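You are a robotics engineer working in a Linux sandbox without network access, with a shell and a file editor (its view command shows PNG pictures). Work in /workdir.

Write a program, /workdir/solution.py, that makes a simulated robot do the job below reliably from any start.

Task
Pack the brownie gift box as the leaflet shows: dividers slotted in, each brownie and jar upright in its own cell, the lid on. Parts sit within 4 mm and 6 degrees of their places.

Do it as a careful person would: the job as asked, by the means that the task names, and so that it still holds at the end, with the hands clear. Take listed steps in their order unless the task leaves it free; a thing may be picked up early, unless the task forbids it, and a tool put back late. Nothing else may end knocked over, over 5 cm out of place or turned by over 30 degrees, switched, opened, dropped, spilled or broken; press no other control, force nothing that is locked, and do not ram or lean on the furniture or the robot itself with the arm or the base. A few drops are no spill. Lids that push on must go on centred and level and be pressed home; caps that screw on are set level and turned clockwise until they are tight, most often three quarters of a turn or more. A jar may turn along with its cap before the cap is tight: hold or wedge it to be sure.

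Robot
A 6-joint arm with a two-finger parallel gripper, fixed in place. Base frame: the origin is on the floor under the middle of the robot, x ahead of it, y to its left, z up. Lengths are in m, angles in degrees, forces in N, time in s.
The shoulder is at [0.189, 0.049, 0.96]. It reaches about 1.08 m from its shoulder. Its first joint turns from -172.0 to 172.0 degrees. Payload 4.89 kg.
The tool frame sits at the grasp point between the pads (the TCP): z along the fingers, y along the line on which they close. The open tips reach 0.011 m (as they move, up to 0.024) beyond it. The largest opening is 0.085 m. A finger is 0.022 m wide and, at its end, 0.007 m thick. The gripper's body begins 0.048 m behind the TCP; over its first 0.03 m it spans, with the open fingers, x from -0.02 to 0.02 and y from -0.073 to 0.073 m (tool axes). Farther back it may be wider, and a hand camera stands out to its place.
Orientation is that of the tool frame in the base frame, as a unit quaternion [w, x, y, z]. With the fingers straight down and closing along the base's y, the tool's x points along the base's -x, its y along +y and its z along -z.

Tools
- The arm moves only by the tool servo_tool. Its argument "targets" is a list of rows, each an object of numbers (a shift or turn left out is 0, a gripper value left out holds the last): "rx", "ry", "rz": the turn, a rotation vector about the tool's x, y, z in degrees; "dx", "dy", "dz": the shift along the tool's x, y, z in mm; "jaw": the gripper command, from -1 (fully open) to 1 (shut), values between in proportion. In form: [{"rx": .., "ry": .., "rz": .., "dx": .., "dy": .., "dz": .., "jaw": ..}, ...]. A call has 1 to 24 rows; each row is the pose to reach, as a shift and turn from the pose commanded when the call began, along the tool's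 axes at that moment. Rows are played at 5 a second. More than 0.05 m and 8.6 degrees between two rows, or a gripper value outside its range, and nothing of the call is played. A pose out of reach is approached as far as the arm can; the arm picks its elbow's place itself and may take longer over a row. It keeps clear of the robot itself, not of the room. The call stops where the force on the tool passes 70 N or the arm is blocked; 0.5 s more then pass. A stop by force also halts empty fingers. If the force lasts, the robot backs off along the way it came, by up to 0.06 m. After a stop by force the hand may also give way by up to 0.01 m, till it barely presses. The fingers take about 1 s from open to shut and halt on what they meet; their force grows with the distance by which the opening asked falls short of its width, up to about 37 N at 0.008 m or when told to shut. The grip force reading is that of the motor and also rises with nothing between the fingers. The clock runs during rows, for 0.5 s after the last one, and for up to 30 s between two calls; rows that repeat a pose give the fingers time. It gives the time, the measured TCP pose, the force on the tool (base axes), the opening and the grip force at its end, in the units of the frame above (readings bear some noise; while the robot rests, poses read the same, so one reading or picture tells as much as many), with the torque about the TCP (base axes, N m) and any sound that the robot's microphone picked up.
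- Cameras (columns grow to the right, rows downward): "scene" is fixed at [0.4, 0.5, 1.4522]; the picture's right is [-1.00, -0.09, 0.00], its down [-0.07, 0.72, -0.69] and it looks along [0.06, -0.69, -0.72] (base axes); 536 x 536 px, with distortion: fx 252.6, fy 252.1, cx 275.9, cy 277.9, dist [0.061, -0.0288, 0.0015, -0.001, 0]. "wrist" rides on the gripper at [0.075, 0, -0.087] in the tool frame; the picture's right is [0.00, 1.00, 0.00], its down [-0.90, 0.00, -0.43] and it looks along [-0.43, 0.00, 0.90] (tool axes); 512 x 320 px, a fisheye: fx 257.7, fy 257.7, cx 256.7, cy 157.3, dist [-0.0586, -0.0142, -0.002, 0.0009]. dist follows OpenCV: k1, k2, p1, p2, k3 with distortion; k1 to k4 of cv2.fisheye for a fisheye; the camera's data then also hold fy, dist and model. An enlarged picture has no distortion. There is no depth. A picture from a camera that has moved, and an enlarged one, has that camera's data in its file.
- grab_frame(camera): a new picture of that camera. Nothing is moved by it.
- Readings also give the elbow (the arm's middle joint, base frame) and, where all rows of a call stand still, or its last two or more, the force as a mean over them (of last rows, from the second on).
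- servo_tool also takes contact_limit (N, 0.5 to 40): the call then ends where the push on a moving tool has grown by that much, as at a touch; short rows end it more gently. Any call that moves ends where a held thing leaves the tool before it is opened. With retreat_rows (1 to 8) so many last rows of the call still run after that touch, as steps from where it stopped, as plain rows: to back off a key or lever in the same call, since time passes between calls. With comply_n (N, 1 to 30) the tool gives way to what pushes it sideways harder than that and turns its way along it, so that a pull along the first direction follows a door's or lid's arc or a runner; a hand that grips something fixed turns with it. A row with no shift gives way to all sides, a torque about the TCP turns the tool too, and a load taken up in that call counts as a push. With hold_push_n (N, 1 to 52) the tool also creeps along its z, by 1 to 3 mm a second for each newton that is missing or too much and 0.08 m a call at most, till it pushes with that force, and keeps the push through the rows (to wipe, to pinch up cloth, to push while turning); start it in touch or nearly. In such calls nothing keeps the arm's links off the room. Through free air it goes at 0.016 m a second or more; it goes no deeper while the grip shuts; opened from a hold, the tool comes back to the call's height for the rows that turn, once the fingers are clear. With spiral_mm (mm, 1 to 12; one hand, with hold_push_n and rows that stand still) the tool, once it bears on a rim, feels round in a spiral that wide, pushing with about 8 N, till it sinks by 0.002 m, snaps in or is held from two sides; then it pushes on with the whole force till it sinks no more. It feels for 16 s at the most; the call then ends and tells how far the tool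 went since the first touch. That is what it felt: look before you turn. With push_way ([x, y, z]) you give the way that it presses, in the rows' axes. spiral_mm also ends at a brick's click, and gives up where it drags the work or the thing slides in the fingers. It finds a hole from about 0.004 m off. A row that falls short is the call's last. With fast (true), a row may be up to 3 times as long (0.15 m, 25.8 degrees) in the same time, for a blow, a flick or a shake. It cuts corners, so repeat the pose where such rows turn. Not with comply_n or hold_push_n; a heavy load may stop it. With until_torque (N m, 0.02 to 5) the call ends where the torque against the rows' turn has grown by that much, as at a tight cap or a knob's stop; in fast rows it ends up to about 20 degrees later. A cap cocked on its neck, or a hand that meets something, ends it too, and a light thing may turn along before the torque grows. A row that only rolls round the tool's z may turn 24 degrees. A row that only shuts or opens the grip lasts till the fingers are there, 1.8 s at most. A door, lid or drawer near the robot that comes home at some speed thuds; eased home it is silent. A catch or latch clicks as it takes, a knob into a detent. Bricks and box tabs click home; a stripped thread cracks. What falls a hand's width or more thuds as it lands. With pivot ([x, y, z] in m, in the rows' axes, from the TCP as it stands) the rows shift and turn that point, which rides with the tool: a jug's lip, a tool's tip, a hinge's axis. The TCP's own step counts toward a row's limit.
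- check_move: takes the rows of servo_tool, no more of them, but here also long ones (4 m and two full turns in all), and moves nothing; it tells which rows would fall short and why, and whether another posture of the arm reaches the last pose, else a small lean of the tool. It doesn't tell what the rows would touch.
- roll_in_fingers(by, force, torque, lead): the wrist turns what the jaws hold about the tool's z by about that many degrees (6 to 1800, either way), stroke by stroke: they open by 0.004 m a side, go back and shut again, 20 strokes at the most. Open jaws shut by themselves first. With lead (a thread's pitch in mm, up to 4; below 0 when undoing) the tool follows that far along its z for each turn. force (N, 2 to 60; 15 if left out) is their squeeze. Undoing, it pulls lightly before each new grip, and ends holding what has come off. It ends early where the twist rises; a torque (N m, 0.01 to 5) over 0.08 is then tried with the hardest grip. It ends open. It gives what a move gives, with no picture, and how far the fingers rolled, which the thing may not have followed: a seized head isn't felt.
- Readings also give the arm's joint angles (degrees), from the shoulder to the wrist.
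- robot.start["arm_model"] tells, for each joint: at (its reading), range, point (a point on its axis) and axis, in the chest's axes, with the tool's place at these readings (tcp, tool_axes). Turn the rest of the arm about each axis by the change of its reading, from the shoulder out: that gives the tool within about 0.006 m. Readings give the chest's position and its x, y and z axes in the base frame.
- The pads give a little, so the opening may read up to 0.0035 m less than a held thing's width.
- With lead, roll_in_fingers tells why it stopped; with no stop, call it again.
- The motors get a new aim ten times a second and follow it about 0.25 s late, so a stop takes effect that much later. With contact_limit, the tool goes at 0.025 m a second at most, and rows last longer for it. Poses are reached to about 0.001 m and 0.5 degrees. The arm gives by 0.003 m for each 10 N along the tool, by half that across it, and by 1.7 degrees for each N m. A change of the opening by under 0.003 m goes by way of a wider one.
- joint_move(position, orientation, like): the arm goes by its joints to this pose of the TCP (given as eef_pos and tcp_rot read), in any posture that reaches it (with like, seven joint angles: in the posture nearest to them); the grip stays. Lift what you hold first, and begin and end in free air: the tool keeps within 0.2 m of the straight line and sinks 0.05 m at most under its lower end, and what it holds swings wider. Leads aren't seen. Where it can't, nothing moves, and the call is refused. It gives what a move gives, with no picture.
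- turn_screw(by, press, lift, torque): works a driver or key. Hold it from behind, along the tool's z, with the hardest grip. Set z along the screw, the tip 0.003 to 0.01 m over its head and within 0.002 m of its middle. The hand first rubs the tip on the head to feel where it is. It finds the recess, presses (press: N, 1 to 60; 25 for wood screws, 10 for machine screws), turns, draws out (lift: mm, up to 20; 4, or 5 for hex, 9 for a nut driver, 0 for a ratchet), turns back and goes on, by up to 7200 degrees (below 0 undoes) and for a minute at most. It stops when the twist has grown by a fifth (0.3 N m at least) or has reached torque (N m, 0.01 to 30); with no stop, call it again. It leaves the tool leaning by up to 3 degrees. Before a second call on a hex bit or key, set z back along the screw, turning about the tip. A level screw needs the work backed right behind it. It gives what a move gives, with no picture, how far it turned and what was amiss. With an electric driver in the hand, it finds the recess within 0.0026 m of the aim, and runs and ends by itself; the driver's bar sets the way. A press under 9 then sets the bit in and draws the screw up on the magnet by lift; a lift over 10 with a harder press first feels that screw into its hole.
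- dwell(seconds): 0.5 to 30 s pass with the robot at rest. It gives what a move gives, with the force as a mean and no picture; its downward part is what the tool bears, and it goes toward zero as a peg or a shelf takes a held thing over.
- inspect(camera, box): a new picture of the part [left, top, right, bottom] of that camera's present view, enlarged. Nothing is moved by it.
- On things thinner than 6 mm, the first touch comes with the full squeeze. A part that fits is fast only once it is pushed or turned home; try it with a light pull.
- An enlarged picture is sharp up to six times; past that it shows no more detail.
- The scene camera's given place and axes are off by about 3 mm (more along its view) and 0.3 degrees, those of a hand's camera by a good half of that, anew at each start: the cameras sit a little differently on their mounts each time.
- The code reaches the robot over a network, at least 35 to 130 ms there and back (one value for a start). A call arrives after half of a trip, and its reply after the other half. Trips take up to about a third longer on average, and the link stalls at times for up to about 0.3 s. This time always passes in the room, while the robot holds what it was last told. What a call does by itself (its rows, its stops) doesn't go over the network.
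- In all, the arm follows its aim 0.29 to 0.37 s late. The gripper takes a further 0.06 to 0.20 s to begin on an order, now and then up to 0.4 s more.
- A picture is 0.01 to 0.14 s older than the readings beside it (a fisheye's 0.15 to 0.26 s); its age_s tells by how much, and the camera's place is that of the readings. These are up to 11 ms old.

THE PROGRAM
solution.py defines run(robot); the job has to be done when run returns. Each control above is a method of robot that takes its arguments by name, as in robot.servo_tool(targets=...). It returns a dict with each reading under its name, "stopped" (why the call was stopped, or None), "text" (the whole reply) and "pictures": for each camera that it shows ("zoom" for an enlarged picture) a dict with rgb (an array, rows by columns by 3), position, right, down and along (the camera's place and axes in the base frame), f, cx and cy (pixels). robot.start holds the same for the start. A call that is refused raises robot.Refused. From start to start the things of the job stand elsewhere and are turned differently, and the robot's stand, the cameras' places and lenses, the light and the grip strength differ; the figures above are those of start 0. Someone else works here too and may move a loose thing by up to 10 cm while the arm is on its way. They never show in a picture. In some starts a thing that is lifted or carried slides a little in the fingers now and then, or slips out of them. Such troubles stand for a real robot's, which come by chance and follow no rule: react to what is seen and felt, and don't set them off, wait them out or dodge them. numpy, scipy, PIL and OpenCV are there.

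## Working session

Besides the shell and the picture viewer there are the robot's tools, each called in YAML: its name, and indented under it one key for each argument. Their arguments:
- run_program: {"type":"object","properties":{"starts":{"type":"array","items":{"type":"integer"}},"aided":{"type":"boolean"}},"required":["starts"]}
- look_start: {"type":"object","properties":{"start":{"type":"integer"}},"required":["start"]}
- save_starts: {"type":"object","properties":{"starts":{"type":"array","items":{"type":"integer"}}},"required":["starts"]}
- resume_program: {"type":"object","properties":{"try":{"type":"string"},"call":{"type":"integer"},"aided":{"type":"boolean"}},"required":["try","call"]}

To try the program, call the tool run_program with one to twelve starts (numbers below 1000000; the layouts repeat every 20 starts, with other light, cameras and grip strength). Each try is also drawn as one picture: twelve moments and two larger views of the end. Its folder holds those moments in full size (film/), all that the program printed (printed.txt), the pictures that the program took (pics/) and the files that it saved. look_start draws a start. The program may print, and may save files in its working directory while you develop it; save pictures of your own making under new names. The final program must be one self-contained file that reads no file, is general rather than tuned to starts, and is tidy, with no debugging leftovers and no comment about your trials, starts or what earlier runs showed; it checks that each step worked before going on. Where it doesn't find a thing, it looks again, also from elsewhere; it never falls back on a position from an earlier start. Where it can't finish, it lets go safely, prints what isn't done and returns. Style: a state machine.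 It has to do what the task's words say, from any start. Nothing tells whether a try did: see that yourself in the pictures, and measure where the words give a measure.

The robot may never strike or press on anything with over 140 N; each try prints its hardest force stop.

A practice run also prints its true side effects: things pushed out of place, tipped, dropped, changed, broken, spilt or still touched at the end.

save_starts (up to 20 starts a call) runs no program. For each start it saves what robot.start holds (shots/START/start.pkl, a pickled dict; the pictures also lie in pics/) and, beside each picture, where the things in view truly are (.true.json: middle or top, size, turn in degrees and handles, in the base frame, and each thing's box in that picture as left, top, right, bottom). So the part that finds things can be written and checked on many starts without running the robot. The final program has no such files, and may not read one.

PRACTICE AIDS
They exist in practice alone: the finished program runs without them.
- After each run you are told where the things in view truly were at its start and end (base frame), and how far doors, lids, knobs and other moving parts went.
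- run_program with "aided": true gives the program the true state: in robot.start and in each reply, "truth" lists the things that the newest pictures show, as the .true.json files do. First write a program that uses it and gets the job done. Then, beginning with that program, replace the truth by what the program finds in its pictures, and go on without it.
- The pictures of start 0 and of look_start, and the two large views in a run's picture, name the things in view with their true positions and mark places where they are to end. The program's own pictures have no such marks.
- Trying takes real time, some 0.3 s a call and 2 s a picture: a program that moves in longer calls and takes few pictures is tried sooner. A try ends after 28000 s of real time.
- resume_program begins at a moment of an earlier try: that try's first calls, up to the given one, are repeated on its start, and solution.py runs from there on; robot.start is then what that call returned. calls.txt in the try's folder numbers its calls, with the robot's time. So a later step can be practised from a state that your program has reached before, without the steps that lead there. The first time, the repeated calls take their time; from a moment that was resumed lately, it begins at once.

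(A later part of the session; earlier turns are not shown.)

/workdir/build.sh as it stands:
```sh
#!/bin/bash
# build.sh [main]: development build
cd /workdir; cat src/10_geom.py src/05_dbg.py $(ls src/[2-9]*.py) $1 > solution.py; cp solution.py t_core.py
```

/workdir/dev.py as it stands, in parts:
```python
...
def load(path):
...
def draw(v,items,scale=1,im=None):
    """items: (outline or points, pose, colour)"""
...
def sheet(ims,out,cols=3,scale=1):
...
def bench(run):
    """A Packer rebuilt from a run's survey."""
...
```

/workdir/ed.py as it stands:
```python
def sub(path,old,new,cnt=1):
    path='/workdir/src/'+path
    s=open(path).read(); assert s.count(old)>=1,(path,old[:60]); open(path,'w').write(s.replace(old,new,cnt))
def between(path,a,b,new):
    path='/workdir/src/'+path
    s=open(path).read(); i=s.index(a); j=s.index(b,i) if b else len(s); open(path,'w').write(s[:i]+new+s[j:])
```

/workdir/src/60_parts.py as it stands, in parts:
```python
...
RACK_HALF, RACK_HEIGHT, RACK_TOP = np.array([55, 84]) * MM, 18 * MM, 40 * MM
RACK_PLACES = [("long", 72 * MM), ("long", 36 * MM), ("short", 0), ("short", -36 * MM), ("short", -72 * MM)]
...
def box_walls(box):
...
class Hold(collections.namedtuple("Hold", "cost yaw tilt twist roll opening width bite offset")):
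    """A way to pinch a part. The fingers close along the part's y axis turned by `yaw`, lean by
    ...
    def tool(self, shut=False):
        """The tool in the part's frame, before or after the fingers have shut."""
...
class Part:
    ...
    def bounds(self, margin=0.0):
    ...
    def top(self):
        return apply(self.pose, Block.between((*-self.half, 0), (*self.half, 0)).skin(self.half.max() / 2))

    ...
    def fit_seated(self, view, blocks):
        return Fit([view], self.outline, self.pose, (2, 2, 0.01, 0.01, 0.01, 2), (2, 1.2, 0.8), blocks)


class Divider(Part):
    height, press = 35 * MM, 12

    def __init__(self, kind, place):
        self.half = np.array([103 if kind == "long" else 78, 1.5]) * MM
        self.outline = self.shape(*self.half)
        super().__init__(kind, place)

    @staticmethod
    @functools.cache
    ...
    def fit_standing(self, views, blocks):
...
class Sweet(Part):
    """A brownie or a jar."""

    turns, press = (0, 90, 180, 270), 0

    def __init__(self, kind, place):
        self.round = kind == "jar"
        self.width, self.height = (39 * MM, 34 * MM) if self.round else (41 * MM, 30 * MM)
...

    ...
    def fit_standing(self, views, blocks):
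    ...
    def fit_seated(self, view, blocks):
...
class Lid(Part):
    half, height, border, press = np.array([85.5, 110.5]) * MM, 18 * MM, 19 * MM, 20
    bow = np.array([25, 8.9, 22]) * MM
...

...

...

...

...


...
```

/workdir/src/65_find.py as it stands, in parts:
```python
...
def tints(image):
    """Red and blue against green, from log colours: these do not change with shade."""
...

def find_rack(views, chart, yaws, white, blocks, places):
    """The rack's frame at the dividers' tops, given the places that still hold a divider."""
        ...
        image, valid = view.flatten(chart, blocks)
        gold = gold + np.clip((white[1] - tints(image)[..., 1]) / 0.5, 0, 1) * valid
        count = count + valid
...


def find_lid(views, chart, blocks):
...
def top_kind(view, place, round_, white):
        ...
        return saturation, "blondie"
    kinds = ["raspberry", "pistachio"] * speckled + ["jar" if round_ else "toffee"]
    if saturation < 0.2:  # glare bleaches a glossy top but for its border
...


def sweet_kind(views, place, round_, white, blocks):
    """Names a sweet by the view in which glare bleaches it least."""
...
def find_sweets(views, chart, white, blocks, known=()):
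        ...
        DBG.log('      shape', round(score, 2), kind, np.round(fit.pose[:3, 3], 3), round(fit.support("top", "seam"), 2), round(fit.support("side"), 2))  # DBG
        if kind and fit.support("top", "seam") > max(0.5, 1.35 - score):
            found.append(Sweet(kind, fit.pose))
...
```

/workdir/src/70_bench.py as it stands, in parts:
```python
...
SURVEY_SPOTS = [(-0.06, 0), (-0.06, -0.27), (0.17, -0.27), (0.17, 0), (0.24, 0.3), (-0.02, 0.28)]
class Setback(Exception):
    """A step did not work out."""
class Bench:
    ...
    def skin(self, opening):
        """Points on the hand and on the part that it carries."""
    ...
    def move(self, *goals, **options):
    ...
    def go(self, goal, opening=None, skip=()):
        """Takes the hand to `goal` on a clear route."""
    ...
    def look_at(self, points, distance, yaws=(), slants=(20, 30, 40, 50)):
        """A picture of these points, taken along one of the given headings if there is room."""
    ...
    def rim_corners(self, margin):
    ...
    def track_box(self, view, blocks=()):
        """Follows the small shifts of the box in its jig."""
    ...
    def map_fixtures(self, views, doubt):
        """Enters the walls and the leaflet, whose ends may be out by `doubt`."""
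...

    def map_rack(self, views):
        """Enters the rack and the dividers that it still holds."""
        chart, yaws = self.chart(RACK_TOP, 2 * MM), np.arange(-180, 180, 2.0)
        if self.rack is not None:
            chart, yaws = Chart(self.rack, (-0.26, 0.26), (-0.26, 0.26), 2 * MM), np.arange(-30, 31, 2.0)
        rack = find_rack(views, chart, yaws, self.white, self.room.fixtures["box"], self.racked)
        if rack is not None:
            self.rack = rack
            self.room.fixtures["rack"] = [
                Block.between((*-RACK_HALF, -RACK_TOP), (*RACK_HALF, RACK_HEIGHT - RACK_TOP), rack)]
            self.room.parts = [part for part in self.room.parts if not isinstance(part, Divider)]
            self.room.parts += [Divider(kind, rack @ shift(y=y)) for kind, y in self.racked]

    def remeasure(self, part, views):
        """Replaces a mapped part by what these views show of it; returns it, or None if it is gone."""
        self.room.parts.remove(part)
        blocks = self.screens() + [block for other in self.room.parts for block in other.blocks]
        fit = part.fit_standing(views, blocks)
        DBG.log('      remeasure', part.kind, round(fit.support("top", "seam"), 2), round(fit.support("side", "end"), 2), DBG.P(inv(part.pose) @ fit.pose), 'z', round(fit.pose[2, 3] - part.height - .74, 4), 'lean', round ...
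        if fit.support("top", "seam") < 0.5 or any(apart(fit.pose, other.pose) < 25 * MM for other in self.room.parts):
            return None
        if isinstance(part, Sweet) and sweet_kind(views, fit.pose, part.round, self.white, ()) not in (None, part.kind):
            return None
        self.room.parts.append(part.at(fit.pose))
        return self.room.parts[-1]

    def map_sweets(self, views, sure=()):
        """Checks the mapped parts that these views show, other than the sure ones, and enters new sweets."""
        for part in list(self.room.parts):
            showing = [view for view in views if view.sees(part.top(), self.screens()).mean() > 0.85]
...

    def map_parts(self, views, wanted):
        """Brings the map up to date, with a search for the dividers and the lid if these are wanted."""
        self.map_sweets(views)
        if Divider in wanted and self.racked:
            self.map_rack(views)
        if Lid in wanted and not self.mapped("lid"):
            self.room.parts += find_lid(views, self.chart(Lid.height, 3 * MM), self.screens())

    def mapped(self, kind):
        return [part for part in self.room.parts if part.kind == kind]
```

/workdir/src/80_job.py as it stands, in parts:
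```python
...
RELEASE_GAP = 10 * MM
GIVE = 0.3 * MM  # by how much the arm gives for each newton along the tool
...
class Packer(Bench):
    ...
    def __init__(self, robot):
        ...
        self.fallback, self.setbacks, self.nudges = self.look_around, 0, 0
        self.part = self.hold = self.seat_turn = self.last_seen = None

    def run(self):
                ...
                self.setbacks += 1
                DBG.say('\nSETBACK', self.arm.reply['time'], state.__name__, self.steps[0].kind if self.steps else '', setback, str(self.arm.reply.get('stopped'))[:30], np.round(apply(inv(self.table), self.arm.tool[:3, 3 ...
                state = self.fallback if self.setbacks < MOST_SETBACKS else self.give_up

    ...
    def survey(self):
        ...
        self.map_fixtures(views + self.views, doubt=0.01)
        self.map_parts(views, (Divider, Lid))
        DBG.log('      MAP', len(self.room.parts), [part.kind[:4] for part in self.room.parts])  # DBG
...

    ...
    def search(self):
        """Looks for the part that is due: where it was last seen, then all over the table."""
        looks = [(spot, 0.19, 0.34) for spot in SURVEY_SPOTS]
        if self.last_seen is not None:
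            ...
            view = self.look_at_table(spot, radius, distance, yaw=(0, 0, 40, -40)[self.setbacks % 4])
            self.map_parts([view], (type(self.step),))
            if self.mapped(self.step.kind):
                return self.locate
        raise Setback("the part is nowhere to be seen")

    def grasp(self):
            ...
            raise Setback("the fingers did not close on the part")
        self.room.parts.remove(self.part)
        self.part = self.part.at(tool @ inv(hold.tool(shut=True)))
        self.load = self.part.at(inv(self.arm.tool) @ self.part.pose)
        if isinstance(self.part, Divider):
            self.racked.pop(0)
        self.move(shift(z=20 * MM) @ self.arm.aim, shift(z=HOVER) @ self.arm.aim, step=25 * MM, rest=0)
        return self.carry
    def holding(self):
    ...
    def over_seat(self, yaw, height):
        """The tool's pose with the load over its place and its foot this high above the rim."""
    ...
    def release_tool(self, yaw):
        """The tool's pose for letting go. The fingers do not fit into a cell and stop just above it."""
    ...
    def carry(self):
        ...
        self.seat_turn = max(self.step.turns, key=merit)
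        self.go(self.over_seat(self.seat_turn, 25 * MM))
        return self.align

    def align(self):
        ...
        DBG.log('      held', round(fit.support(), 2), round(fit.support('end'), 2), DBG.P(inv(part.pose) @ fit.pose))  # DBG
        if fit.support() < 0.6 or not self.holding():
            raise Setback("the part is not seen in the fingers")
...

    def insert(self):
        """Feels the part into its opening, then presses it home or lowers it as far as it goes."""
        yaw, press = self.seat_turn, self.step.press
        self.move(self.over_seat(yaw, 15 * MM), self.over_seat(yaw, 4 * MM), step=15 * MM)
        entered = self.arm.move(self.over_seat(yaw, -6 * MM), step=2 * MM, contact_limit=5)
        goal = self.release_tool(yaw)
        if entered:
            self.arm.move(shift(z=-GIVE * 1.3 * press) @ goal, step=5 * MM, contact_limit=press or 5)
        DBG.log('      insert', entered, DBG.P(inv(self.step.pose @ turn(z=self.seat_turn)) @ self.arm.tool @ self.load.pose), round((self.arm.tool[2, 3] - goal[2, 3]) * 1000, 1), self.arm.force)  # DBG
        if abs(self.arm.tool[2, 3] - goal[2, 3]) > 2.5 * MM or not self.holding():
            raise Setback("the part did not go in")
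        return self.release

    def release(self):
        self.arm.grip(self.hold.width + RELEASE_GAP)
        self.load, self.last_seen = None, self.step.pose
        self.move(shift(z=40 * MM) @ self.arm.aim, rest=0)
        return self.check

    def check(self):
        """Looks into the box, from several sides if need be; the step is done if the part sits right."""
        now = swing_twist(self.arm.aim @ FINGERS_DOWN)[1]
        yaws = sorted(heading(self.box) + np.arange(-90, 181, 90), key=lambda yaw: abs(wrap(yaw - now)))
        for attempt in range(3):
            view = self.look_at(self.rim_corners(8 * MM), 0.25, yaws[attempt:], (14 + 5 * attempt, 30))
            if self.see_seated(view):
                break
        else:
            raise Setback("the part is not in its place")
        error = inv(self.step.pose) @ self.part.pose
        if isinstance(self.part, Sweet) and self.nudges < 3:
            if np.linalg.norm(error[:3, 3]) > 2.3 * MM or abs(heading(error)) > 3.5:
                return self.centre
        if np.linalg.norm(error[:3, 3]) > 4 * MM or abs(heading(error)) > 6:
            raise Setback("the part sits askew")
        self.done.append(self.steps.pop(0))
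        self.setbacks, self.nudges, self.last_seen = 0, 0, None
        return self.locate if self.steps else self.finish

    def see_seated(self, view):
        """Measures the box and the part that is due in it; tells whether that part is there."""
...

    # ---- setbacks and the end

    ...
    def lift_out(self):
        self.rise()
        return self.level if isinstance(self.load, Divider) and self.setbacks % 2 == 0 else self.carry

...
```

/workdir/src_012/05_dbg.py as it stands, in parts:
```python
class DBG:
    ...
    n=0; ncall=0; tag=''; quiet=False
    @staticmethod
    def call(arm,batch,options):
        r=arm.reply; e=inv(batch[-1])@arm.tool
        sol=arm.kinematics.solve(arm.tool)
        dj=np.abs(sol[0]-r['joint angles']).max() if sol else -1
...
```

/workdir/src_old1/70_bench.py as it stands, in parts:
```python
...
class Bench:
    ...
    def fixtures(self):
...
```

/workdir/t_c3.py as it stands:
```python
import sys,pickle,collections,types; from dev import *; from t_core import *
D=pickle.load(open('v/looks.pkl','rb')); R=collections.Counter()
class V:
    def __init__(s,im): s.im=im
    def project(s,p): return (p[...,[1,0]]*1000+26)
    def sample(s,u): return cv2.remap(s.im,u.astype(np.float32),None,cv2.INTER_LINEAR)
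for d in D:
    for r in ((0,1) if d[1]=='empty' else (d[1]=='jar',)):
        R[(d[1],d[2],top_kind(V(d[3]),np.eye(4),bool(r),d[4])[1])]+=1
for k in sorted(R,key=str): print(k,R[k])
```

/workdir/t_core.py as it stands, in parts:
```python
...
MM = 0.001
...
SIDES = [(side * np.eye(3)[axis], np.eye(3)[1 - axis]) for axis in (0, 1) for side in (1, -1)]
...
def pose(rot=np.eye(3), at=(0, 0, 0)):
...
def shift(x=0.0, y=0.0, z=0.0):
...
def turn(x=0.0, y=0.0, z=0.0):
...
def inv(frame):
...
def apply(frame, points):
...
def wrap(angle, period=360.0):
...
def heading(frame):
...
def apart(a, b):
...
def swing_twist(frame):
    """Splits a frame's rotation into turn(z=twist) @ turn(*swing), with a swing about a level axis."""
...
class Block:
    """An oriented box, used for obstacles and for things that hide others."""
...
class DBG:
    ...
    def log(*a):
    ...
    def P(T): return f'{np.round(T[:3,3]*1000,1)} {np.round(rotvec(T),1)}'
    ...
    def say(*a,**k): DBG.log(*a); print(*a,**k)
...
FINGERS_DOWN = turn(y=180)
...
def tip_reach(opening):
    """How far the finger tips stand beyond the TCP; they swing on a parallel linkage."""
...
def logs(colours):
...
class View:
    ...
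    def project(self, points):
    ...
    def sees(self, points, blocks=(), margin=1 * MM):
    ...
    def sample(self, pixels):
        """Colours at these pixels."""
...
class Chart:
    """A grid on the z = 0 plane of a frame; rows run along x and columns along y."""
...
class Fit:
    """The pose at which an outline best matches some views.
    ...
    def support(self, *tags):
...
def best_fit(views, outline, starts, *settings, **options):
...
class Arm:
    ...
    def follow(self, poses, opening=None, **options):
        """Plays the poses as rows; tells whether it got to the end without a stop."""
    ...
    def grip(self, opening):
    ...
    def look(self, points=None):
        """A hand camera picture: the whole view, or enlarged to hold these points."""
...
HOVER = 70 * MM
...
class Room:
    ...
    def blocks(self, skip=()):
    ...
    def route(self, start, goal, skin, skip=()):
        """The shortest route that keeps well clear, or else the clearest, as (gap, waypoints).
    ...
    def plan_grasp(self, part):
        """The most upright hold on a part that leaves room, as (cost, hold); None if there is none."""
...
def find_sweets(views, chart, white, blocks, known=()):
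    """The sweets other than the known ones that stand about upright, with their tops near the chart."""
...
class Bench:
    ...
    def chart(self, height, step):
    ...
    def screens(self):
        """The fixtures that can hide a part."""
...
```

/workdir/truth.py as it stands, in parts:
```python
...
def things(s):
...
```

```bash
cd /workdir; python - <<'E'
from ed import *
sub('65_find.py','kinds = ["raspberry", "pistachio"] * speckled + ["jar" if round_ else "toffee"]','kinds = ["jar"] if round_ else ["raspberry", "pistachio", "toffee"] if speckled else ["toffee"]')
E
./build.sh; python t_c3.py;python t_s.py runs/011_start13 runs/012_start*
```

```text
('blondie', 'box', 'blondie') 22
('blondie', 'sv', 'blondie') 7
('empty', 'box', 'jar') 110
('empty', 'box', 'toffee') 8
('empty', 'box', None) 168
('jar', 'box', 'jar') 76
('jar', 'sv', 'jar') 14
('pistachio', 'box', 'pistachio') 52
('pistachio', 'sv', 'pistachio') 15
('raspberry', 'box', 'raspberry') 38
('raspberry', 'sv', 'raspberry') 14
('toffee', 'box', 'toffee') 125
('toffee', 'sv', 'toffee') 27
runs/011_start13 12 14.5 [('blondie', 2), ('jar', 2), ('pistachio', 2), ('raspberry', 2), ('toffee', 4)]
   toffee 1.01 top0.97 foot0.95 toffee brown [ 0  0 -4] tilt 1/0
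   jar 1.00 top0.79 foot0.76 toffee sauce [ 0  1 -3] tilt 2/0
   blondie 1.00 top0.97 foot0.70 - [102 -18  -7] tilt 7/0
   jar 0.97 top0.87 foot0.80 toffee sauce [ 0  0 -4] tilt 1/0
   blondie 0.96 top0.93 foot0.81 blondie [ 0  0 -4] tilt 2/0
   toffee 0.96 top0.97 foot0.44 toffee brown [ 0 -3 -4] tilt 12/0
   raspberry 0.94 top0.81 foot0.88 raspberry br [ 0  1 -4] tilt 0/0
   pistachio 0.85 top0.70 foot0.84 pistachio br [ 0  1 -3] tilt 1/0
   pistachio 0.81 top0.87 foot0.47 pistachio br [-3  0 -2] tilt 9/0
runs/012_start21 11 13.0 [('blondie', 1), ('jar', 2), ('pistachio', 2), ('raspberry', 2), ('toffee', 4)]
   jar 0.99 top0.58 foot0.60 toffee sauce [-1  1  1] tilt 12/13
   jar 0.94 top0.72 foot0.48 toffee sauce [ 3 -2 -3] tilt 4/0
runs/012_start24 12 12.6 [('blondie', 2), ('jar', 2), ('pistachio', 2), ('raspberry', 2), ('toffee', 4)]
   toffee 0.97 top1.00 foot0.87 toffee brown [ -1   1 -10] tilt 8/0
   blondie 0.91 top0.94 foot0.92 - [  -7 -145    0] tilt 1/0
runs/012_start26 11 14.4 [('blondie', 1), ('jar', 2), ('pistachio', 2), ('raspberry', 2), ('toffee', 4)]
   jar 1.01 top0.75 foot0.97 toffee sauce [  0   1 -14] tilt 3/0
   pistachio 0.77 top0.99 foot0.58 pistachio br [ 0 -3 -1] tilt 11/0
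runs/012_start38 12 13.7 [('blondie', 2), ('jar', 2), ('pistachio', 2), ('raspberry', 2), ('toffee', 4)]
   toffee 1.01 top0.97 foot1.00 toffee brown [0 1 3] tilt 0/0
   jar 1.00 top0.60 foot0.49 toffee sauce [ 2  0 -1] tilt 4/0
   blondie 0.95 top0.88 foot0.57 - [109 236  -5] tilt 4/0
   raspberry 0.95 top0.71 foot0.67 raspberry br [0 1 4] tilt 1/0
   pistachio 0.88 top0.95 foot0.38 pistachio br [-1  1  5] tilt 13/16
```

```bash
cd /workdir; cat > t_d.py <<'E'
from t_core import *
import dev,truth,pickle,sys,time
DBG.log=lambda *a:print(*a) if 'blon' in str(a) or 'None' in str(a) else 0
ims=[]
for run in ('runs/012_start21','runs/012_start26'):
    b=dev.bench(run); s=int(run.split('start')[1])
    print([t['centre'] for t in truth.things(s) if 'blon' in t['name']])
    S=find_sweets(b.sv,b.chart(.034,.0015),b.white,b.screens())
    for v in b.sv[:4]: ims.append(dev.draw(v,[(w.outline,w.pose,(255,0,0)) for w in S]))
dev.sheet(ims,'v/a.png',4,.7)
E
python t_d.py
```

```text
[[0.847, -0.048, 0.755]]
      shape 0.95 blondie [ 0.848 -0.048  0.772] 0.68 0.61
      shape 0.65 blondie [ 0.814 -0.445  0.778] 0.58 0.63
[[0.888, -0.606, 0.755]]
      shape 0.96 blondie [ 0.888 -0.607  0.771] 1.0 0.99
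      shape 0.68 blondie [ 0.586 -0.414  0.777] 0.61 0.9
      shape 0.59 blondie [ 0.579 -0.423  0.773] 0.49 0.13
      shape 0.57 blondie [ 0.589 -0.408  0.78 ] 0.48 0.33
```

View /workdir/v/a.png

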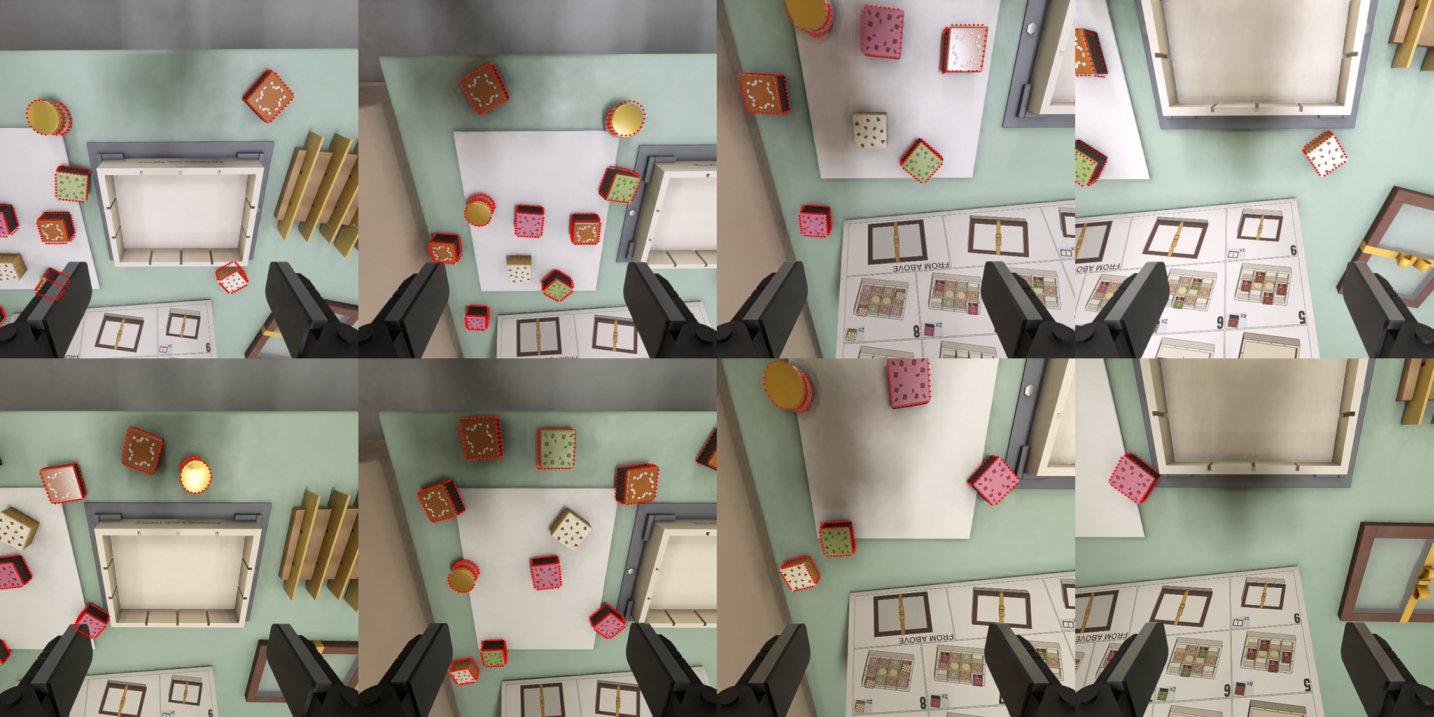

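```bash
cd /workdir; python - <<'E'
from ed import *
sub('65_find.py','if kind and fit.support("top", "seam") > max(0.5, 1.35 - score):','if kind and fit.support("top", "seam") > max(0.5, 1.35 - score if kind in ("toffee", "jar") else 0):')
# ---- dividers in the rack
between('70_bench.py','    def map_rack','    def remeasure','''    def map_rack(self, views):
        """Enters the rack and the dividers that have not been taken from it."""
        chart, yaws = self.chart(RACK_TOP, 2 * MM), np.arange(-180, 180, 2.0)
        if self.rack is not None:
            chart, yaws = Chart(self.rack, (-0.26, 0.26), (-0.26, 0.26), 2 * MM), np.arange(-30, 31, 2.0)
        rack = find_rack(views, chart, yaws, self.white, self.room.fixtures["box"], self.racked)
        if rack is not None:
            self.room.parts = [part for part in self.room.parts if not self.slots_of(part)]
            self.room.parts += [Divider(kind, rack @ shift(y=y)) for kind, y in self.racked]
            self.rack, self.room.fixtures["rack"] = rack, [
                Block.between((*-RACK_HALF, -RACK_TOP), (*RACK_HALF, RACK_HEIGHT - RACK_TOP), rack)]

    def slots_of(self, part):
        """The entries of `racked` that this part stands for."""
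        return [(kind, y) for kind, y in self.racked
                if kind == part.kind and self.rack is not None and apart(self.rack @ shift(y=y), part.pose) < 17 * MM]

    def map_returned(self, views, kind):
        """Enters dividers that stand in a slot of the rack again."""
        for _, y in RACK_PLACES:
            place = self.rack @ shift(y=y)
            if not any(apart(place, part.pose) < 25 * MM for part in self.room.parts):
                fit = Divider(kind, place).fit_standing(views, self.screens())
                gold = golden(views, Divider(kind, fit.pose).top(), self.white)
                DBG.log('      returned', y, round(fit.support("top"), 2), round(fit.support("end"), 2), round(gold, 2))  # DBG
                if fit.support("top") > 0.6 and fit.support("end") > 0.4 and gold > 0.7:
                    self.room.parts.insert(0, Divider(kind, fit.pose))

''')
between('70_bench.py','    def map_parts','    def mapped','''    def map_parts(self, views, wanted):
        """Brings the map up to date, with a search for the wanted kinds of dividers and for the lid."""
        self.map_sweets(views)
        for kind in {"long", "short"} & set(wanted):
            if self.racked:
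                self.map_rack(views)
            if self.rack is not None and len(self.racked) < len(RACK_PLACES):
                self.map_returned(views, kind)
        if "lid" in wanted and not self.mapped("lid"):
            self.room.parts += find_lid(views, self.chart(Lid.height, 3 * MM), self.screens())

''')
sub('65_find.py','def find_rack(','''def goldness(colours, white):
    return np.clip((white[1] - tints(colours)[..., 1]) / 0.5, 0, 1)


def golden(views, points, white):
    """How golden these points look, from 0 to 1, in the view that shows it best."""
    return max((goldness(logs(view.sample(view.project(points))), white)[seen].mean()
                for view in views if (seen := view.sees(points)).mean() > 0.5), default=0)


def find_rack(''')
sub('65_find.py','np.clip((white[1] - tints(image)[..., 1]) / 0.5, 0, 1) * valid','goldness(image, white) * valid')
sub('80_job.py','self.map_parts(views, (Divider, Lid))','self.map_parts(views, ("long", "lid"))')
sub('80_job.py','''            self.map_parts([view], (type(self.step),))
            if self.mapped(self.step.kind):
                return self.locate
        raise Setback("the part is nowhere to be seen")''','''            self.map_parts([view], [kind])
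            if len(self.mapped(kind)) >= sum(step.kind == kind for step in self.steps):
                break
        if not self.mapped(kind):
            raise Setback("the part is nowhere to be seen")
        return self.locate''')
sub('80_job.py','looks = [(spot, 0.19, 0.34) for spot in SURVEY_SPOTS]','kind, looks = self.step.kind, [(spot, 0.19, 0.34) for spot in SURVEY_SPOTS]')
sub('80_job.py','''        if isinstance(self.part, Divider):
            self.racked.pop(0)
''','''        self.racked = [slot for slot in self.racked if slot not in self.slots_of(self.part)]
''')
sub('80_job.py','''        if isinstance(self.part, Divider):
            self.racked = RACK_PLACES[-len(self.racked) - 1:]
''','')
# ---- carry, align, insert
sub('80_job.py','''        self.go(self.over_seat(self.seat_turn, 25 * MM))
''','''        inset = 25 * MM * isinstance(self.load, Divider)  # shows its end against the box's plain floor
        self.go(self.over_seat(self.seat_turn, 25 * MM) @ shift(-inset))
''')
sub('80_job.py','if fit.support() < 0.6 or not self.holding():','if fit.support() < 0.6 or isinstance(part, Divider) and fit.support("end") < 0.5 or not self.holding():')
between('80_job.py','    def insert','    # ---- setbacks','''    def insert(self):
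        """Feels the part into its opening, then presses it home or lowers it as far as it goes."""
        yaw, press = self.seat_turn, self.step.press
        goal = self.release_tool(yaw)
        self.move(self.over_seat(yaw, 22 * MM), step=15 * MM)
        entered = (self.arm.move(self.over_seat(yaw, 4 * MM), step=5 * MM, contact_limit=5)
                   and self.arm.move(self.over_seat(yaw, -6 * MM), step=2 * MM, contact_limit=5))
        if entered:
            self.arm.move(shift(z=-GIVE * 1.3 * press) @ goal, step=5 * MM, contact_limit=press or 5)
        short = self.arm.tool[2, 3] - goal[2, 3]
        DBG.log('      insert', entered, DBG.P(inv(self.step.pose @ turn(z=self.seat_turn)) @ self.arm.tool @ self.load.pose), round(short * 1000, 1), self.arm.force)  # DBG
        if not entered or short > self.step.slack or not self.holding():
            raise Setback("the part did not go in")
        self.pressed = abs(short) < 2.5 * MM
        return self.release

    def release(self):
        self.arm.grip(self.hold.width + RELEASE_GAP)
        self.load, self.last_seen = None, self.step.pose
        self.move(shift(z=40 * MM) @ self.arm.aim, rest=0)
        return self.check

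    def check(self):
        """Looks into the box, from several sides if need be; the step is done if the part sits right."""
        now = swing_twist(self.arm.aim @ FINGERS_DOWN)[1]
        yaws = sorted(heading(self.box) + np.arange(-90, 181, 90), key=lambda yaw: abs(wrap(yaw - now)))
        if not any(self.see_seated(yaws[attempt:], slant) for attempt, slant in enumerate((0, 10, 20))):
            raise Setback("the part is not in its place")
        error = inv(self.step.pose) @ self.part.pose
        if isinstance(self.part, Sweet):
            if self.nudges < 3 and (np.linalg.norm(error[:3, 3]) > 2.8 * MM or abs(heading(error)) > 4.2):
                return self.centre
        elif not self.pressed:
            return self.tamp
        if np.linalg.norm(error[:3, 3]) > 4 * MM or abs(heading(error)) > 6:
            raise Setback("the part sits askew")
        self.done.append(self.steps.pop(0))
        self.setbacks, self.nudges, self.last_seen, self.pressed = 0, 0, None, False
        return self.locate if self.steps else self.finish

    def see_seated(self, yaws, slant):
        """Measures the box and the part that is due in it; tells whether that part is there."""
        if isinstance(self.step, Sweet):
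            view = self.look_at(self.step.bounds(8 * MM), 0.22, yaws, (slant, slant + 10))
            self.track_box(self.arm.look(self.rim_corners(8 * MM)))
            dividers = [part.at(self.box @ part.pose) for part in self.done if isinstance(part, Divider)]
            fit = self.step.fit_seated(view, box_walls(self.box) + [divider.blocks[0] for divider in dividers])
            seated = sweet_kind([view], fit.pose, self.step.round, self.white, ()) == self.step.kind
        else:
            view = self.look_at(self.rim_corners(8 * MM), 0.25, yaws, (slant + 14, 30))
            if isinstance(self.step, Divider):
                self.track_box(view)
            fit = self.step.fit_seated(view, ())
            seated = isinstance(self.step, Lid) or golden([view], self.step.at(fit.pose).top(), self.white) > 0.5
        step = self.step  # DBG
        DBG.say(f'{self.arm.reply["time"]:.0f}', step.kind[:4], f'{fit.support("top", "seam"):.1f}', *np.round((inv(step.pose) @ fit.pose)[:2, 3] * 1000, 1), round(heading(inv(step.pose) @ fit.pose)), '' if seated else 'UNNAMED', end='; ')  # DBG
        self.part = self.step.at(fit.pose)
        return seated and fit.support("top", "seam") > 0.5

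    def touch_top(self, height):
        """Brings the shut fingers to just above the middle of the part's top; returns the pose of touch."""
        yaw = swing_twist(self.arm.aim @ FINGERS_DOWN)[1] - heading(self.part.pose)
        touch = self.part.pose @ turn(z=90 * round(yaw / 90)) @ shift(z=height + tip_reach(0)) @ FINGERS_DOWN
        self.go(shift(z=25 * MM) @ touch, 0.0)
        return touch

    def tamp(self):
        """Presses a divider or the lid home with the finger tips and checks its height by touch."""
        touch = self.touch_top(Lid.bow[2] if isinstance(self.part, Lid) else 0)
        self.arm.move(shift(z=-GIVE * 1.3 * self.part.press) @ touch, step=5 * MM, contact_limit=self.part.press)
        proud = self.arm.tool[2, 3] - touch[2, 3]
        DBG.say('TAMP', round(proud * 1000, 1), end='; ')  # DBG
        self.move(shift(z=40 * MM) @ self.arm.aim, step=20 * MM, rest=0)
        self.pressed = abs(proud) < 3 * MM
        if not self.pressed:
            self.room.parts.insert(0, self.part.at(shift(z=proud) @ self.part.pose))
            raise Setback("the part does not go home")
        return self.check

    def centre(self):
        """Draws a sweet to the middle of its cell with a light touch of the shut fingers on its top.
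        A brownie that is turned is first squared against a wall."""
        self.nudges += 1
        self.move(shift(z=1.5 * MM) @ self.touch_top(0), step=6 * MM, contact_limit=3)
        self.arm.follow([self.arm.aim] * 6, hold_push_n=4)
        error = inv(self.step.pose) @ self.part.pose
        if abs(heading(error)) > 3:
            wall = max((out for out, _ in SIDES), key=lambda out: out @ error[:3, 3])
            self.drag(self.step.pose @ shift(*wall * 6 * MM))
            self.part = self.part.at(self.step.pose @ shift(*wall * 3 * MM))
        self.drag(self.step.pose)
        self.move(shift(z=40 * MM) @ self.arm.aim, step=20 * MM, rest=0)
        return self.check

    def drag(self, goal):
        self.arm.move(goal @ inv(self.part.pose) @ self.arm.aim, step=MM, hold_push_n=4)

''')
sub('80_job.py','self.part = self.hold = self.seat_turn = self.last_seen = None','self.part = self.hold = self.seat_turn = self.last_seen = None\n        self.pressed = False')
sub('80_job.py','return self.level if isinstance(self.load, Divider) and self.setbacks % 2 == 0 else self.carry','return self.level if isinstance(self.load, Divider) else self.carry')
sub('60_parts.py','height, press = 35 * MM, 12','height, press, slack = 35 * MM, 12, 16 * MM')
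sub('60_parts.py','turns, press = (0, 90, 180, 270), 0','turns, press, slack = (0, 90, 180, 270), 0, 2.5 * MM')
sub('60_parts.py','half, height, border, press = np.array([85.5, 110.5]) * MM, 18 * MM, 19 * MM, 20','half, height, border = np.array([85.5, 110.5]) * MM, 18 * MM, 19 * MM\n    press, slack = 20, 9 * MM')
sub('60_parts.py','''        return apply(self.pose, Block.between((*-self.half, 0), (*self.half, 0)).skin(self.half.max() / 2))''','''        grid = np.array([(x, y, 0) for x in np.linspace(-1, 1, 6) for y in np.linspace(-1, 1, 4)])
        return apply(self.pose, grid * (*self.half - MM, 0))''')
sub('60_parts.py','''        return Fit([view], self.outline, self.pose, (2, 2, 0.01, 0.01, 0.01, 2), (2, 1.2, 0.8), blocks)''','''        starts = [self.pose @ shift(y=y * MM) for y in (0, 1, -1)]
        return best_fit([view], self.outline, starts, (1, 1, 0.01, 0.01, 0.01, 1), (1.5, 1, 0.7), blocks)''')
E
./build.sh; cat > t_r.py <<'E'
import sys,pickle,time; from dev import *; from t_core import *
for s,at,holds in ((21,(1.0236,.1127,.8566),[(5.0, 180.0, -50.0, 0.0, 0.0, 0.033, 0.017, -0.004, 0.0),None]),(38,(.9492,.2915,.8573),[None])):
  b=bench(f'runs/012_start{s}'); b.map_fixtures(b.sv,.01); lid,=find_lid(b.sv,b.chart(Lid.height,3*MM),b.screens())
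  for hold in holds:
    h=Hold(*hold) if hold else b.room.plan_grasp(lid)[1]; T=shift(z=HOVER)@lid.pose@h.tool(); print(np.round(h,3))
    b.load=lid.at(inv(h.tool())); b.hold=h; b.steps=b.steps[-1:]; skin=b.skin(.018)
    for yaw in (0,180):
        G=b.over_seat(yaw,25*MM); t=time.time(); g,r=b.room.route(T,G,skin); print('  route',round(g*1000),round(time.time()-t,1),r and [np.round(apply(inv(b.table),w[:3,3])*1000) for w in r])
E
python t_r.py; rm -f log.txt
```

```text
[  5.    180.    -50.      0.      0.      0.033   0.017  -0.004   0.   ]
  route 20 0.2 [array([-40., 254., 116.]), array([-10.,  -0., 117.])]
  route 20 0.1 [array([-40., 254., 116.]), array([ 10.,  -0., 117.])]
[  5.    270.     20.      0.      0.      0.066   0.05   -0.004   0.   ]
  route 20 0.2 [array([-40., 265., 115.]), array([  0.,   3., 117.])]
  route 20 0.1 [array([311., 265., 146.]), array([  0.,  -3., 117.])]
[ 1.     0.    10.     0.     0.     0.034  0.018 -0.004  0.   ]
  route 20 0.2 [array([-40., 333., 117.]), array([ -2.,  -0., 119.])]
  route 20 0.2 [array([-40., 333., 117.]), array([  2.,  -0., 119.])]
```

```bash
cd /workdir; python - <<'E'
from ed import *
sub('80_job.py','self.setbacks, self.nudges, self.last_seen, self.pressed = 0, 0, None, False','self.setbacks, self.nudges, self.last_seen = 0, 0, None')
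sub('80_job.py','        self.room.parts.remove(self.part)\n        self.part = self.part.at(tool','        self.room.parts.remove(self.part)\n        self.pressed = False\n        self.part = self.part.at(tool')
# quieter printing
sub('80_job.py',"DBG.say(f'{self.arm.reply[\"time\"]:.0f}', step.kind[:4]","DBG.seat(f'{self.arm.reply[\"time\"]:.0f}', step.kind[:4]")
sub('80_job.py',"'' if seated else 'UNNAMED', end='; ')","'' if seated else 'UNNAMED')")
sub('05_dbg.py',"    @staticmethod\n    def say(","    @staticmethod\n    def seat(*a): DBG.log('SEAT',*a)\n    @staticmethod\n    def say(")
sub('80_job.py',"DBG.say('\\nSETBACK', self.arm.reply['time'], state.__name__, self.steps[0].kind if self.steps else '', setback,","DBG.log('SETBACK', self.arm.reply['time'], state.__name__, self.steps[0].kind if self.steps else '', setback,")
E
./build.sh; python -m pyflakes solution.py 2>/dev/null | head
```

```text
(no output)
```

run_program:
  starts: [41,42,44,45,47,58]

```text
start 41: the program ran to its end; ended at 796 s after 413 calls; force stops 0; side effects: none; picture: runs/013_start41/film.png
truly, at the start (base frame, m): long gold divider middle [0.682, 0.172, 0.762], turned -5.0 degrees; long gold divider middle [0.679, 0.136, 0.762], turned -5.0 degrees; short gold divider middle [0.676, 0.101, 0.762], turned -5.0 degrees; short gold divider middle [0.673, 0.065, 0.762], turned -5.0 degrees; short gold divider middle [0.669, 0.029, 0.762], turned -5.0 degrees; toffee sauce jar middle [0.694, -0.498, 0.763], turned 4.0 degrees; toffee sauce jar middle [0.572, -0.303, 0.76], turned 134.0 degrees; toffee brownie middle [0.731, -0.337, 0.761], turned 180.0 degrees; toffee brownie middle [0.536, -0.473, 0.755], turned 115.0 degrees; toffee brownie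 middle [0.55, -0.033, 0.755], turned 139.0 degrees; toffee brownie middle [0.772, -0.569, 0.755], turned -94.0 degrees; pistachio brownie middle [0.659, -0.294, 0.76], turned -104.0 degrees; pistachio brownie middle [0.854, -0.378, 0.761], turned -39.0 degrees; raspberry brownie middle [0.716, -0.425, 0.761], turned 84.0 degrees; raspberry brownie middle [0.952, -0.54, 0.755], turned 85.0 degrees; blondie middle [0.847, -0.048, 0.755], turned -143.0 degrees
truly, at the end (base frame, m): long gold divider middle [0.685, -0.141, 0.765], turned -90.0 degrees; long gold divider middle [0.735, -0.141, 0.765], turned -90.0 degrees; short gold divider middle [0.709, -0.14, 0.765], turned 0.0 degrees; short gold divider middle [0.709, -0.191, 0.765], turned 0.0 degrees; short gold divider middle [0.709, -0.09, 0.765], turned 0.0 degrees; toffee sauce jar middle [0.71, -0.168, 0.765], turned 5.0 degrees; toffee sauce jar middle [0.709, -0.116, 0.765], turned 135.0 degrees; toffee brownie middle [0.758, -0.116, 0.763], turned -176.0 degrees; toffee brownie middle [0.659, -0.166, 0.763], turned 89.0 degrees; toffee brownie middle [0.708, -0.065, 0.763], turned 92.0 degrees; toffee brownie middle [0.71, -0.215, 0.763], turned -89.0 degrees; pistachio brownie middle [0.659, -0.116, 0.763], turned -180.0 degrees; pistachio brownie middle [0.758, -0.165, 0.763], turned -88.0 degrees; raspberry brownie middle [0.759, -0.065, 0.763], turned 90.0 degrees; raspberry brownie middle [0.666, -0.215, 0.768], turned 89.0 degrees; blondie middle [0.847, -0.048, 0.755], turned -143.0 degrees
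Not done: raspberry brownie, blondie, blondie, lid

start 42: the program ran to its end; ended at 683 s after 366 calls; force stops 0; side effects: none; picture: runs/013_start42/film.png
truly, at the start (base frame, m): long gold divider middle [0.591, 0.229, 0.762], turned -18.0 degrees; long gold divider middle [0.58, 0.194, 0.762], turned -18.0 degrees; short gold divider middle [0.569, 0.16, 0.762], turned -18.0 degrees; short gold divider middle [0.558, 0.126, 0.762], turned -18.0 degrees; short gold divider middle [0.547, 0.091, 0.762], turned -18.0 degrees; toffee sauce jar middle [0.761, -0.092, 0.757], turned 4.0 degrees; toffee sauce jar middle [0.547, -0.521, 0.757], turned 62.0 degrees; toffee brownie middle [0.443, -0.272, 0.755], turned -99.0 degrees; toffee brownie middle [0.457, 0.004, 0.755], turned 164.0 degrees; toffee brownie middle [0.791, -0.299, 0.76], turned 95.0 degrees; toffee brownie middle [0.452, -0.502, 0.755], turned 49.0 degrees; pistachio brownie middle [0.448, -0.15, 0.755], turned -164.0 degrees; pistachio brownie middle [0.48, -0.357, 0.76], turned -144.0 degrees; raspberry brownie middle [0.9, -0.474, 0.755], turned -172.0 degrees; raspberry brownie middle [0.669, -0.432, 0.761], turned 69.0 degrees; blondie middle [0.549, -0.283, 0.761], turned -102.0 degrees
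truly, at the end (base frame, m): long gold divider middle [0.585, -0.089, 0.765], turned -90.0 degrees; long gold divider middle [0.636, -0.089, 0.765], turned -90.0 degrees; short gold divider middle [0.61, -0.089, 0.765], turned 0.0 degrees; short gold divider middle [0.611, -0.139, 0.765], turned 0.0 degrees; short gold divider middle [0.61, -0.039, 0.765], turned 0.0 degrees; toffee sauce jar middle [0.612, -0.065, 0.765], turned 5.0 degrees; toffee sauce jar middle [0.612, -0.114, 0.765], turned 60.0 degrees; toffee brownie middle [0.561, -0.114, 0.763], turned -91.0 degrees; toffee brownie middle [0.611, -0.015, 0.763], turned 89.0 degrees; toffee brownie middle [0.661, -0.065, 0.763], turned 179.0 degrees; toffee brownie middle [0.612, -0.164, 0.763], turned 90.0 degrees; pistachio brownie middle [0.66, -0.115, 0.763], turned -93.0 degrees; pistachio brownie middle [0.559, -0.064, 0.763], turned 180.0 degrees; raspberry brownie middle [0.56, -0.162, 0.763], turned -176.0 degrees; raspberry brownie middle [0.661, -0.015, 0.763], turned 0.0 degrees; blondie middle [0.662, -0.165, 0.763], turned -90.0 degrees
The box is packed and its lid is on.

start 44: the program ran to its end; ended at 772 s after 400 calls; force stops 0; side effects: none; picture: runs/013_start44/film.png
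truly, at the start (base frame, m): long gold divider middle [0.666, 0.308, 0.762], turned -19.0 degrees; long gold divider middle [0.654, 0.274, 0.762], turned -19.0 degrees; short gold divider middle [0.642, 0.24, 0.762], turned -19.0 degrees; short gold divider middle [0.631, 0.206, 0.762], turned -19.0 degrees; short gold divider middle [0.619, 0.172, 0.762], turned -19.0 degrees; toffee sauce jar middle [0.761, -0.434, 0.761], turned 105.0 degrees; toffee sauce jar middle [0.506, -0.164, 0.757], turned -80.0 degrees; toffee brownie middle [0.481, -0.295, 0.755], turned -51.0 degrees; toffee brownie middle [0.666, -0.252, 0.761], turned 180.0 degrees; toffee brownie middle [0.603, -0.322, 0.761], turned -108.0 degrees; toffee brownie middle [0.505, -0.418, 0.755], turned 46.0 degrees; pistachio brownie middle [0.811, -0.354, 0.761], turned -7.0 degrees; pistachio brownie middle [0.917, -0.429, 0.755], turned 79.0 degrees; raspberry brownie middle [0.718, -0.332, 0.761], turned 28.0 degrees; raspberry brownie middle [0.632, -0.457, 0.755], turned -117.0 degrees; blondie middle [0.821, 0.046, 0.755], turned -23.0 degrees
truly, at the end (base frame, m): long gold divider middle [0.635, -0.04, 0.765], turned -90.0 degrees; long gold divider middle [0.685, -0.04, 0.765], turned -90.0 degrees; short gold divider middle [0.66, -0.041, 0.765], turned 0.0 degrees; short gold divider middle [0.66, -0.091, 0.765], turned 0.0 degrees; short gold divider middle [0.66, 0.01, 0.765], turned 0.0 degrees; toffee sauce jar middle [0.659, -0.066, 0.765], turned 106.0 degrees; toffee sauce jar middle [0.659, -0.017, 0.765], turned -79.0 degrees; toffee brownie middle [0.663, 0.034, 0.763], turned 0.0 degrees; toffee brownie middle [0.711, -0.017, 0.763], turned -92.0 degrees; toffee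 brownie middle [0.611, -0.066, 0.763], turned -90.0 degrees; toffee brownie middle [0.659, -0.116, 0.763], turned 0.0 degrees; pistachio brownie middle [0.711, -0.066, 0.763], turned 2.0 degrees; pistachio brownie middle [0.61, -0.016, 0.763], turned -1.0 degrees; raspberry brownie middle [0.712, 0.034, 0.763], turned 0.0 degrees; raspberry brownie middle [0.609, -0.115, 0.763], turned -91.0 degrees; blondie middle [0.711, -0.117, 0.763], turned 2.0 degrees
The box is packed and its lid is on.

start 45: the program ran to its end; ended at 666 s after 354 calls; force stops 0; side effects: none; picture: runs/013_start45/film.png
truly, at the start (base frame, m): long gold divider middle [0.491, 0.219, 0.762], turned 4.0 degrees; long gold divider middle [0.493, 0.183, 0.762], turned 4.0 degrees; short gold divider middle [0.496, 0.147, 0.762], turned 4.0 degrees; short gold divider middle [0.499, 0.111, 0.762], turned 4.0 degrees; short gold divider middle [0.502, 0.075, 0.762], turned 4.0 degrees; toffee sauce jar middle [0.534, -0.497, 0.763], turned -89.0 degrees; toffee sauce jar middle [0.517, -0.378, 0.763], turned 58.0 degrees; toffee brownie middle [0.397, -0.382, 0.755], turned -39.0 degrees; toffee brownie middle [0.401, -0.276, 0.755], turned -98.0 degrees; toffee brownie middle [0.395, -0.205, 0.755], turned -66.0 degrees; toffee brownie middle [0.592, -0.576, 0.755], turned 97.0 degrees; pistachio brownie middle [0.509, -0.57, 0.755], turned 18.0 degrees; pistachio brownie middle [0.383, -0.472, 0.755], turned -24.0 degrees; raspberry brownie middle [0.703, -0.567, 0.755], turned -156.0 degrees; raspberry brownie middle [0.638, -0.479, 0.761], turned 76.0 degrees; blondie middle [0.84, -0.484, 0.755], turned 25.0 degrees
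truly, at the end (base frame, m): long gold divider middle [0.535, -0.141, 0.765], turned 90.0 degrees; long gold divider middle [0.585, -0.141, 0.765], turned 90.0 degrees; short gold divider middle [0.56, -0.141, 0.765], turned 0.0 degrees; short gold divider middle [0.56, -0.191, 0.765], turned 0.0 degrees; short gold divider middle [0.561, -0.091, 0.765], turned 0.0 degrees; toffee sauce jar middle [0.561, -0.167, 0.765], turned -83.0 degrees; toffee sauce jar middle [0.56, -0.117, 0.765], turned 58.0 degrees; toffee brownie middle [0.561, -0.066, 0.763], turned -90.0 degrees; toffee brownie middle [0.61, -0.116, 0.763], turned -89.0 degrees; toffee brownie middle [0.511, -0.166, 0.763], turned -89.0 degrees; toffee brownie middle [0.559, -0.216, 0.763], turned 90.0 degrees; pistachio brownie middle [0.509, -0.115, 0.763], turned 87.0 degrees; pistachio brownie middle [0.61, -0.167, 0.763], turned 0.0 degrees; raspberry brownie middle [0.51, -0.216, 0.763], turned 180.0 degrees; raspberry brownie middle [0.611, -0.067, 0.763], turned 90.0 degrees; blondie middle [0.509, -0.066, 0.763], turned -1.0 degrees
The box is packed and its lid is on.

start 47: the program ran to its end; ended at 753 s after 407 calls; force stops 0; side effects: none; picture: runs/013_start47/film.png
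truly, at the start (base frame, m): long gold divider middle [0.446, 0.215, 0.762], turned -2.0 degrees; long gold divider middle [0.444, 0.179, 0.762], turned -2.0 degrees; short gold divider middle [0.443, 0.143, 0.762], turned -2.0 degrees; short gold divider middle [0.442, 0.107, 0.762], turned -2.0 degrees; short gold divider middle [0.44, 0.071, 0.762], turned -2.0 degrees; toffee sauce jar middle [0.345, -0.179, 0.757], turned -33.0 degrees; toffee sauce jar middle [0.567, -0.243, 0.762], turned -67.0 degrees; toffee brownie middle [0.532, -0.503, 0.755], turned 18.0 degrees; toffee brownie middle [0.349, -0.497, 0.755], turned -169.0 degrees; toffee brownie middle [0.344, -0.256, 0.755], turned 13.0 degrees; toffee brownie middle [0.498, -0.395, 0.761], turned 143.0 degrees; pistachio brownie middle [0.505, -0.258, 0.761], turned 80.0 degrees; pistachio brownie middle [0.654, -0.522, 0.755], turned 70.0 degrees; raspberry brownie middle [0.648, -0.441, 0.761], turned 61.0 degrees; raspberry brownie middle [0.456, -0.471, 0.761], turned 28.0 degrees; blondie middle [0.368, -0.341, 0.759], turned 61.0 degrees
truly, at the end (base frame, m): long gold divider middle [0.484, -0.091, 0.765], turned -90.0 degrees; long gold divider middle [0.534, -0.091, 0.765], turned -90.0 degrees; short gold divider middle [0.509, -0.09, 0.765], turned 0.0 degrees; short gold divider middle [0.509, -0.14, 0.765], turned 0.0 degrees; short gold divider middle [0.509, -0.041, 0.765], turned 0.0 degrees; toffee sauce jar middle [0.508, -0.068, 0.765], turned -28.0 degrees; toffee sauce jar middle [0.51, -0.114, 0.765], turned -73.0 degrees; toffee brownie middle [0.507, -0.015, 0.763], turned 0.0 degrees; toffee brownie middle [0.511, -0.167, 0.763], turned 180.0 degrees; toffee brownie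 middle [0.559, -0.066, 0.763], turned 0.0 degrees; toffee brownie middle [0.459, -0.117, 0.763], turned -180.0 degrees; pistachio brownie middle [0.56, -0.116, 0.763], turned 90.0 degrees; pistachio brownie middle [0.459, -0.064, 0.763], turned 3.0 degrees; raspberry brownie middle [0.46, -0.167, 0.763], turned 90.0 degrees; raspberry brownie middle [0.557, -0.015, 0.763], turned 0.0 degrees; blondie middle [0.457, -0.017, 0.763], turned 90.0 degrees
The box is packed and its lid is on.

start 58: the program ran to its end; ended at 762 s after 409 calls; force stops 0; side effects: none; picture: runs/013_start58/film.png
truly, at the start (base frame, m): long gold divider middle [0.581, 0.279, 0.762], turned 34.0 degrees; long gold divider middle [0.601, 0.249, 0.762], turned 34.0 degrees; short gold divider middle [0.622, 0.22, 0.762], turned 34.0 degrees; short gold divider middle [0.642, 0.19, 0.762], turned 34.0 degrees; short gold divider middle [0.662, 0.16, 0.762], turned 34.0 degrees; toffee sauce jar middle [0.486, -0.247, 0.757], turned 48.0 degrees; toffee sauce jar middle [0.643, -0.219, 0.763], turned -95.0 degrees; toffee brownie middle [0.57, -0.458, 0.755], turned 172.0 degrees; toffee brownie middle [0.5, 0.044, 0.755], turned 129.0 degrees; toffee brownie middle [0.5, -0.469, 0.755], turned -61.0 degrees; toffee brownie middle [0.83, -0.347, 0.761], turned 41.0 degrees; pistachio brownie middle [0.753, -0.284, 0.761], turned 89.0 degrees; pistachio brownie middle [0.528, -0.359, 0.76], turned 90.0 degrees; raspberry brownie middle [0.571, -0.268, 0.761], turned 93.0 degrees; raspberry brownie middle [0.501, -0.107, 0.755], turned -145.0 degrees; blondie middle [0.89, -0.43, 0.755], turned 58.0 degrees
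truly, at the end (base frame, m): long gold divider middle [0.635, -0.041, 0.765], turned 90.0 degrees; long gold divider middle [0.685, -0.041, 0.765], turned 90.0 degrees; short gold divider middle [0.66, -0.041, 0.765], turned 0.0 degrees; short gold divider middle [0.66, -0.091, 0.765], turned 0.0 degrees; short gold divider middle [0.66, 0.009, 0.765], turned 0.0 degrees; toffee sauce jar middle [0.661, -0.019, 0.765], turned 45.0 degrees; toffee sauce jar middle [0.659, -0.066, 0.765], turned -105.0 degrees; toffee brownie middle [0.66, 0.033, 0.763], turned -179.0 degrees; toffee brownie middle [0.71, -0.016, 0.763], turned 89.0 degrees; toffee brownie middle [0.659, -0.116, 0.763], turned -89.0 degrees; toffee brownie middle [0.611, -0.068, 0.763], turned 1.0 degrees; pistachio brownie middle [0.611, -0.016, 0.763], turned -90.0 degrees; pistachio brownie middle [0.711, -0.066, 0.763], turned 89.0 degrees; raspberry brownie middle [0.71, 0.033, 0.763], turned 90.0 degrees; raspberry brownie middle [0.61, -0.117, 0.763], turned 180.0 degrees; blondie middle [0.611, 0.036, 0.763], turned 88.0 degrees
The box is packed and its lid is on.
```

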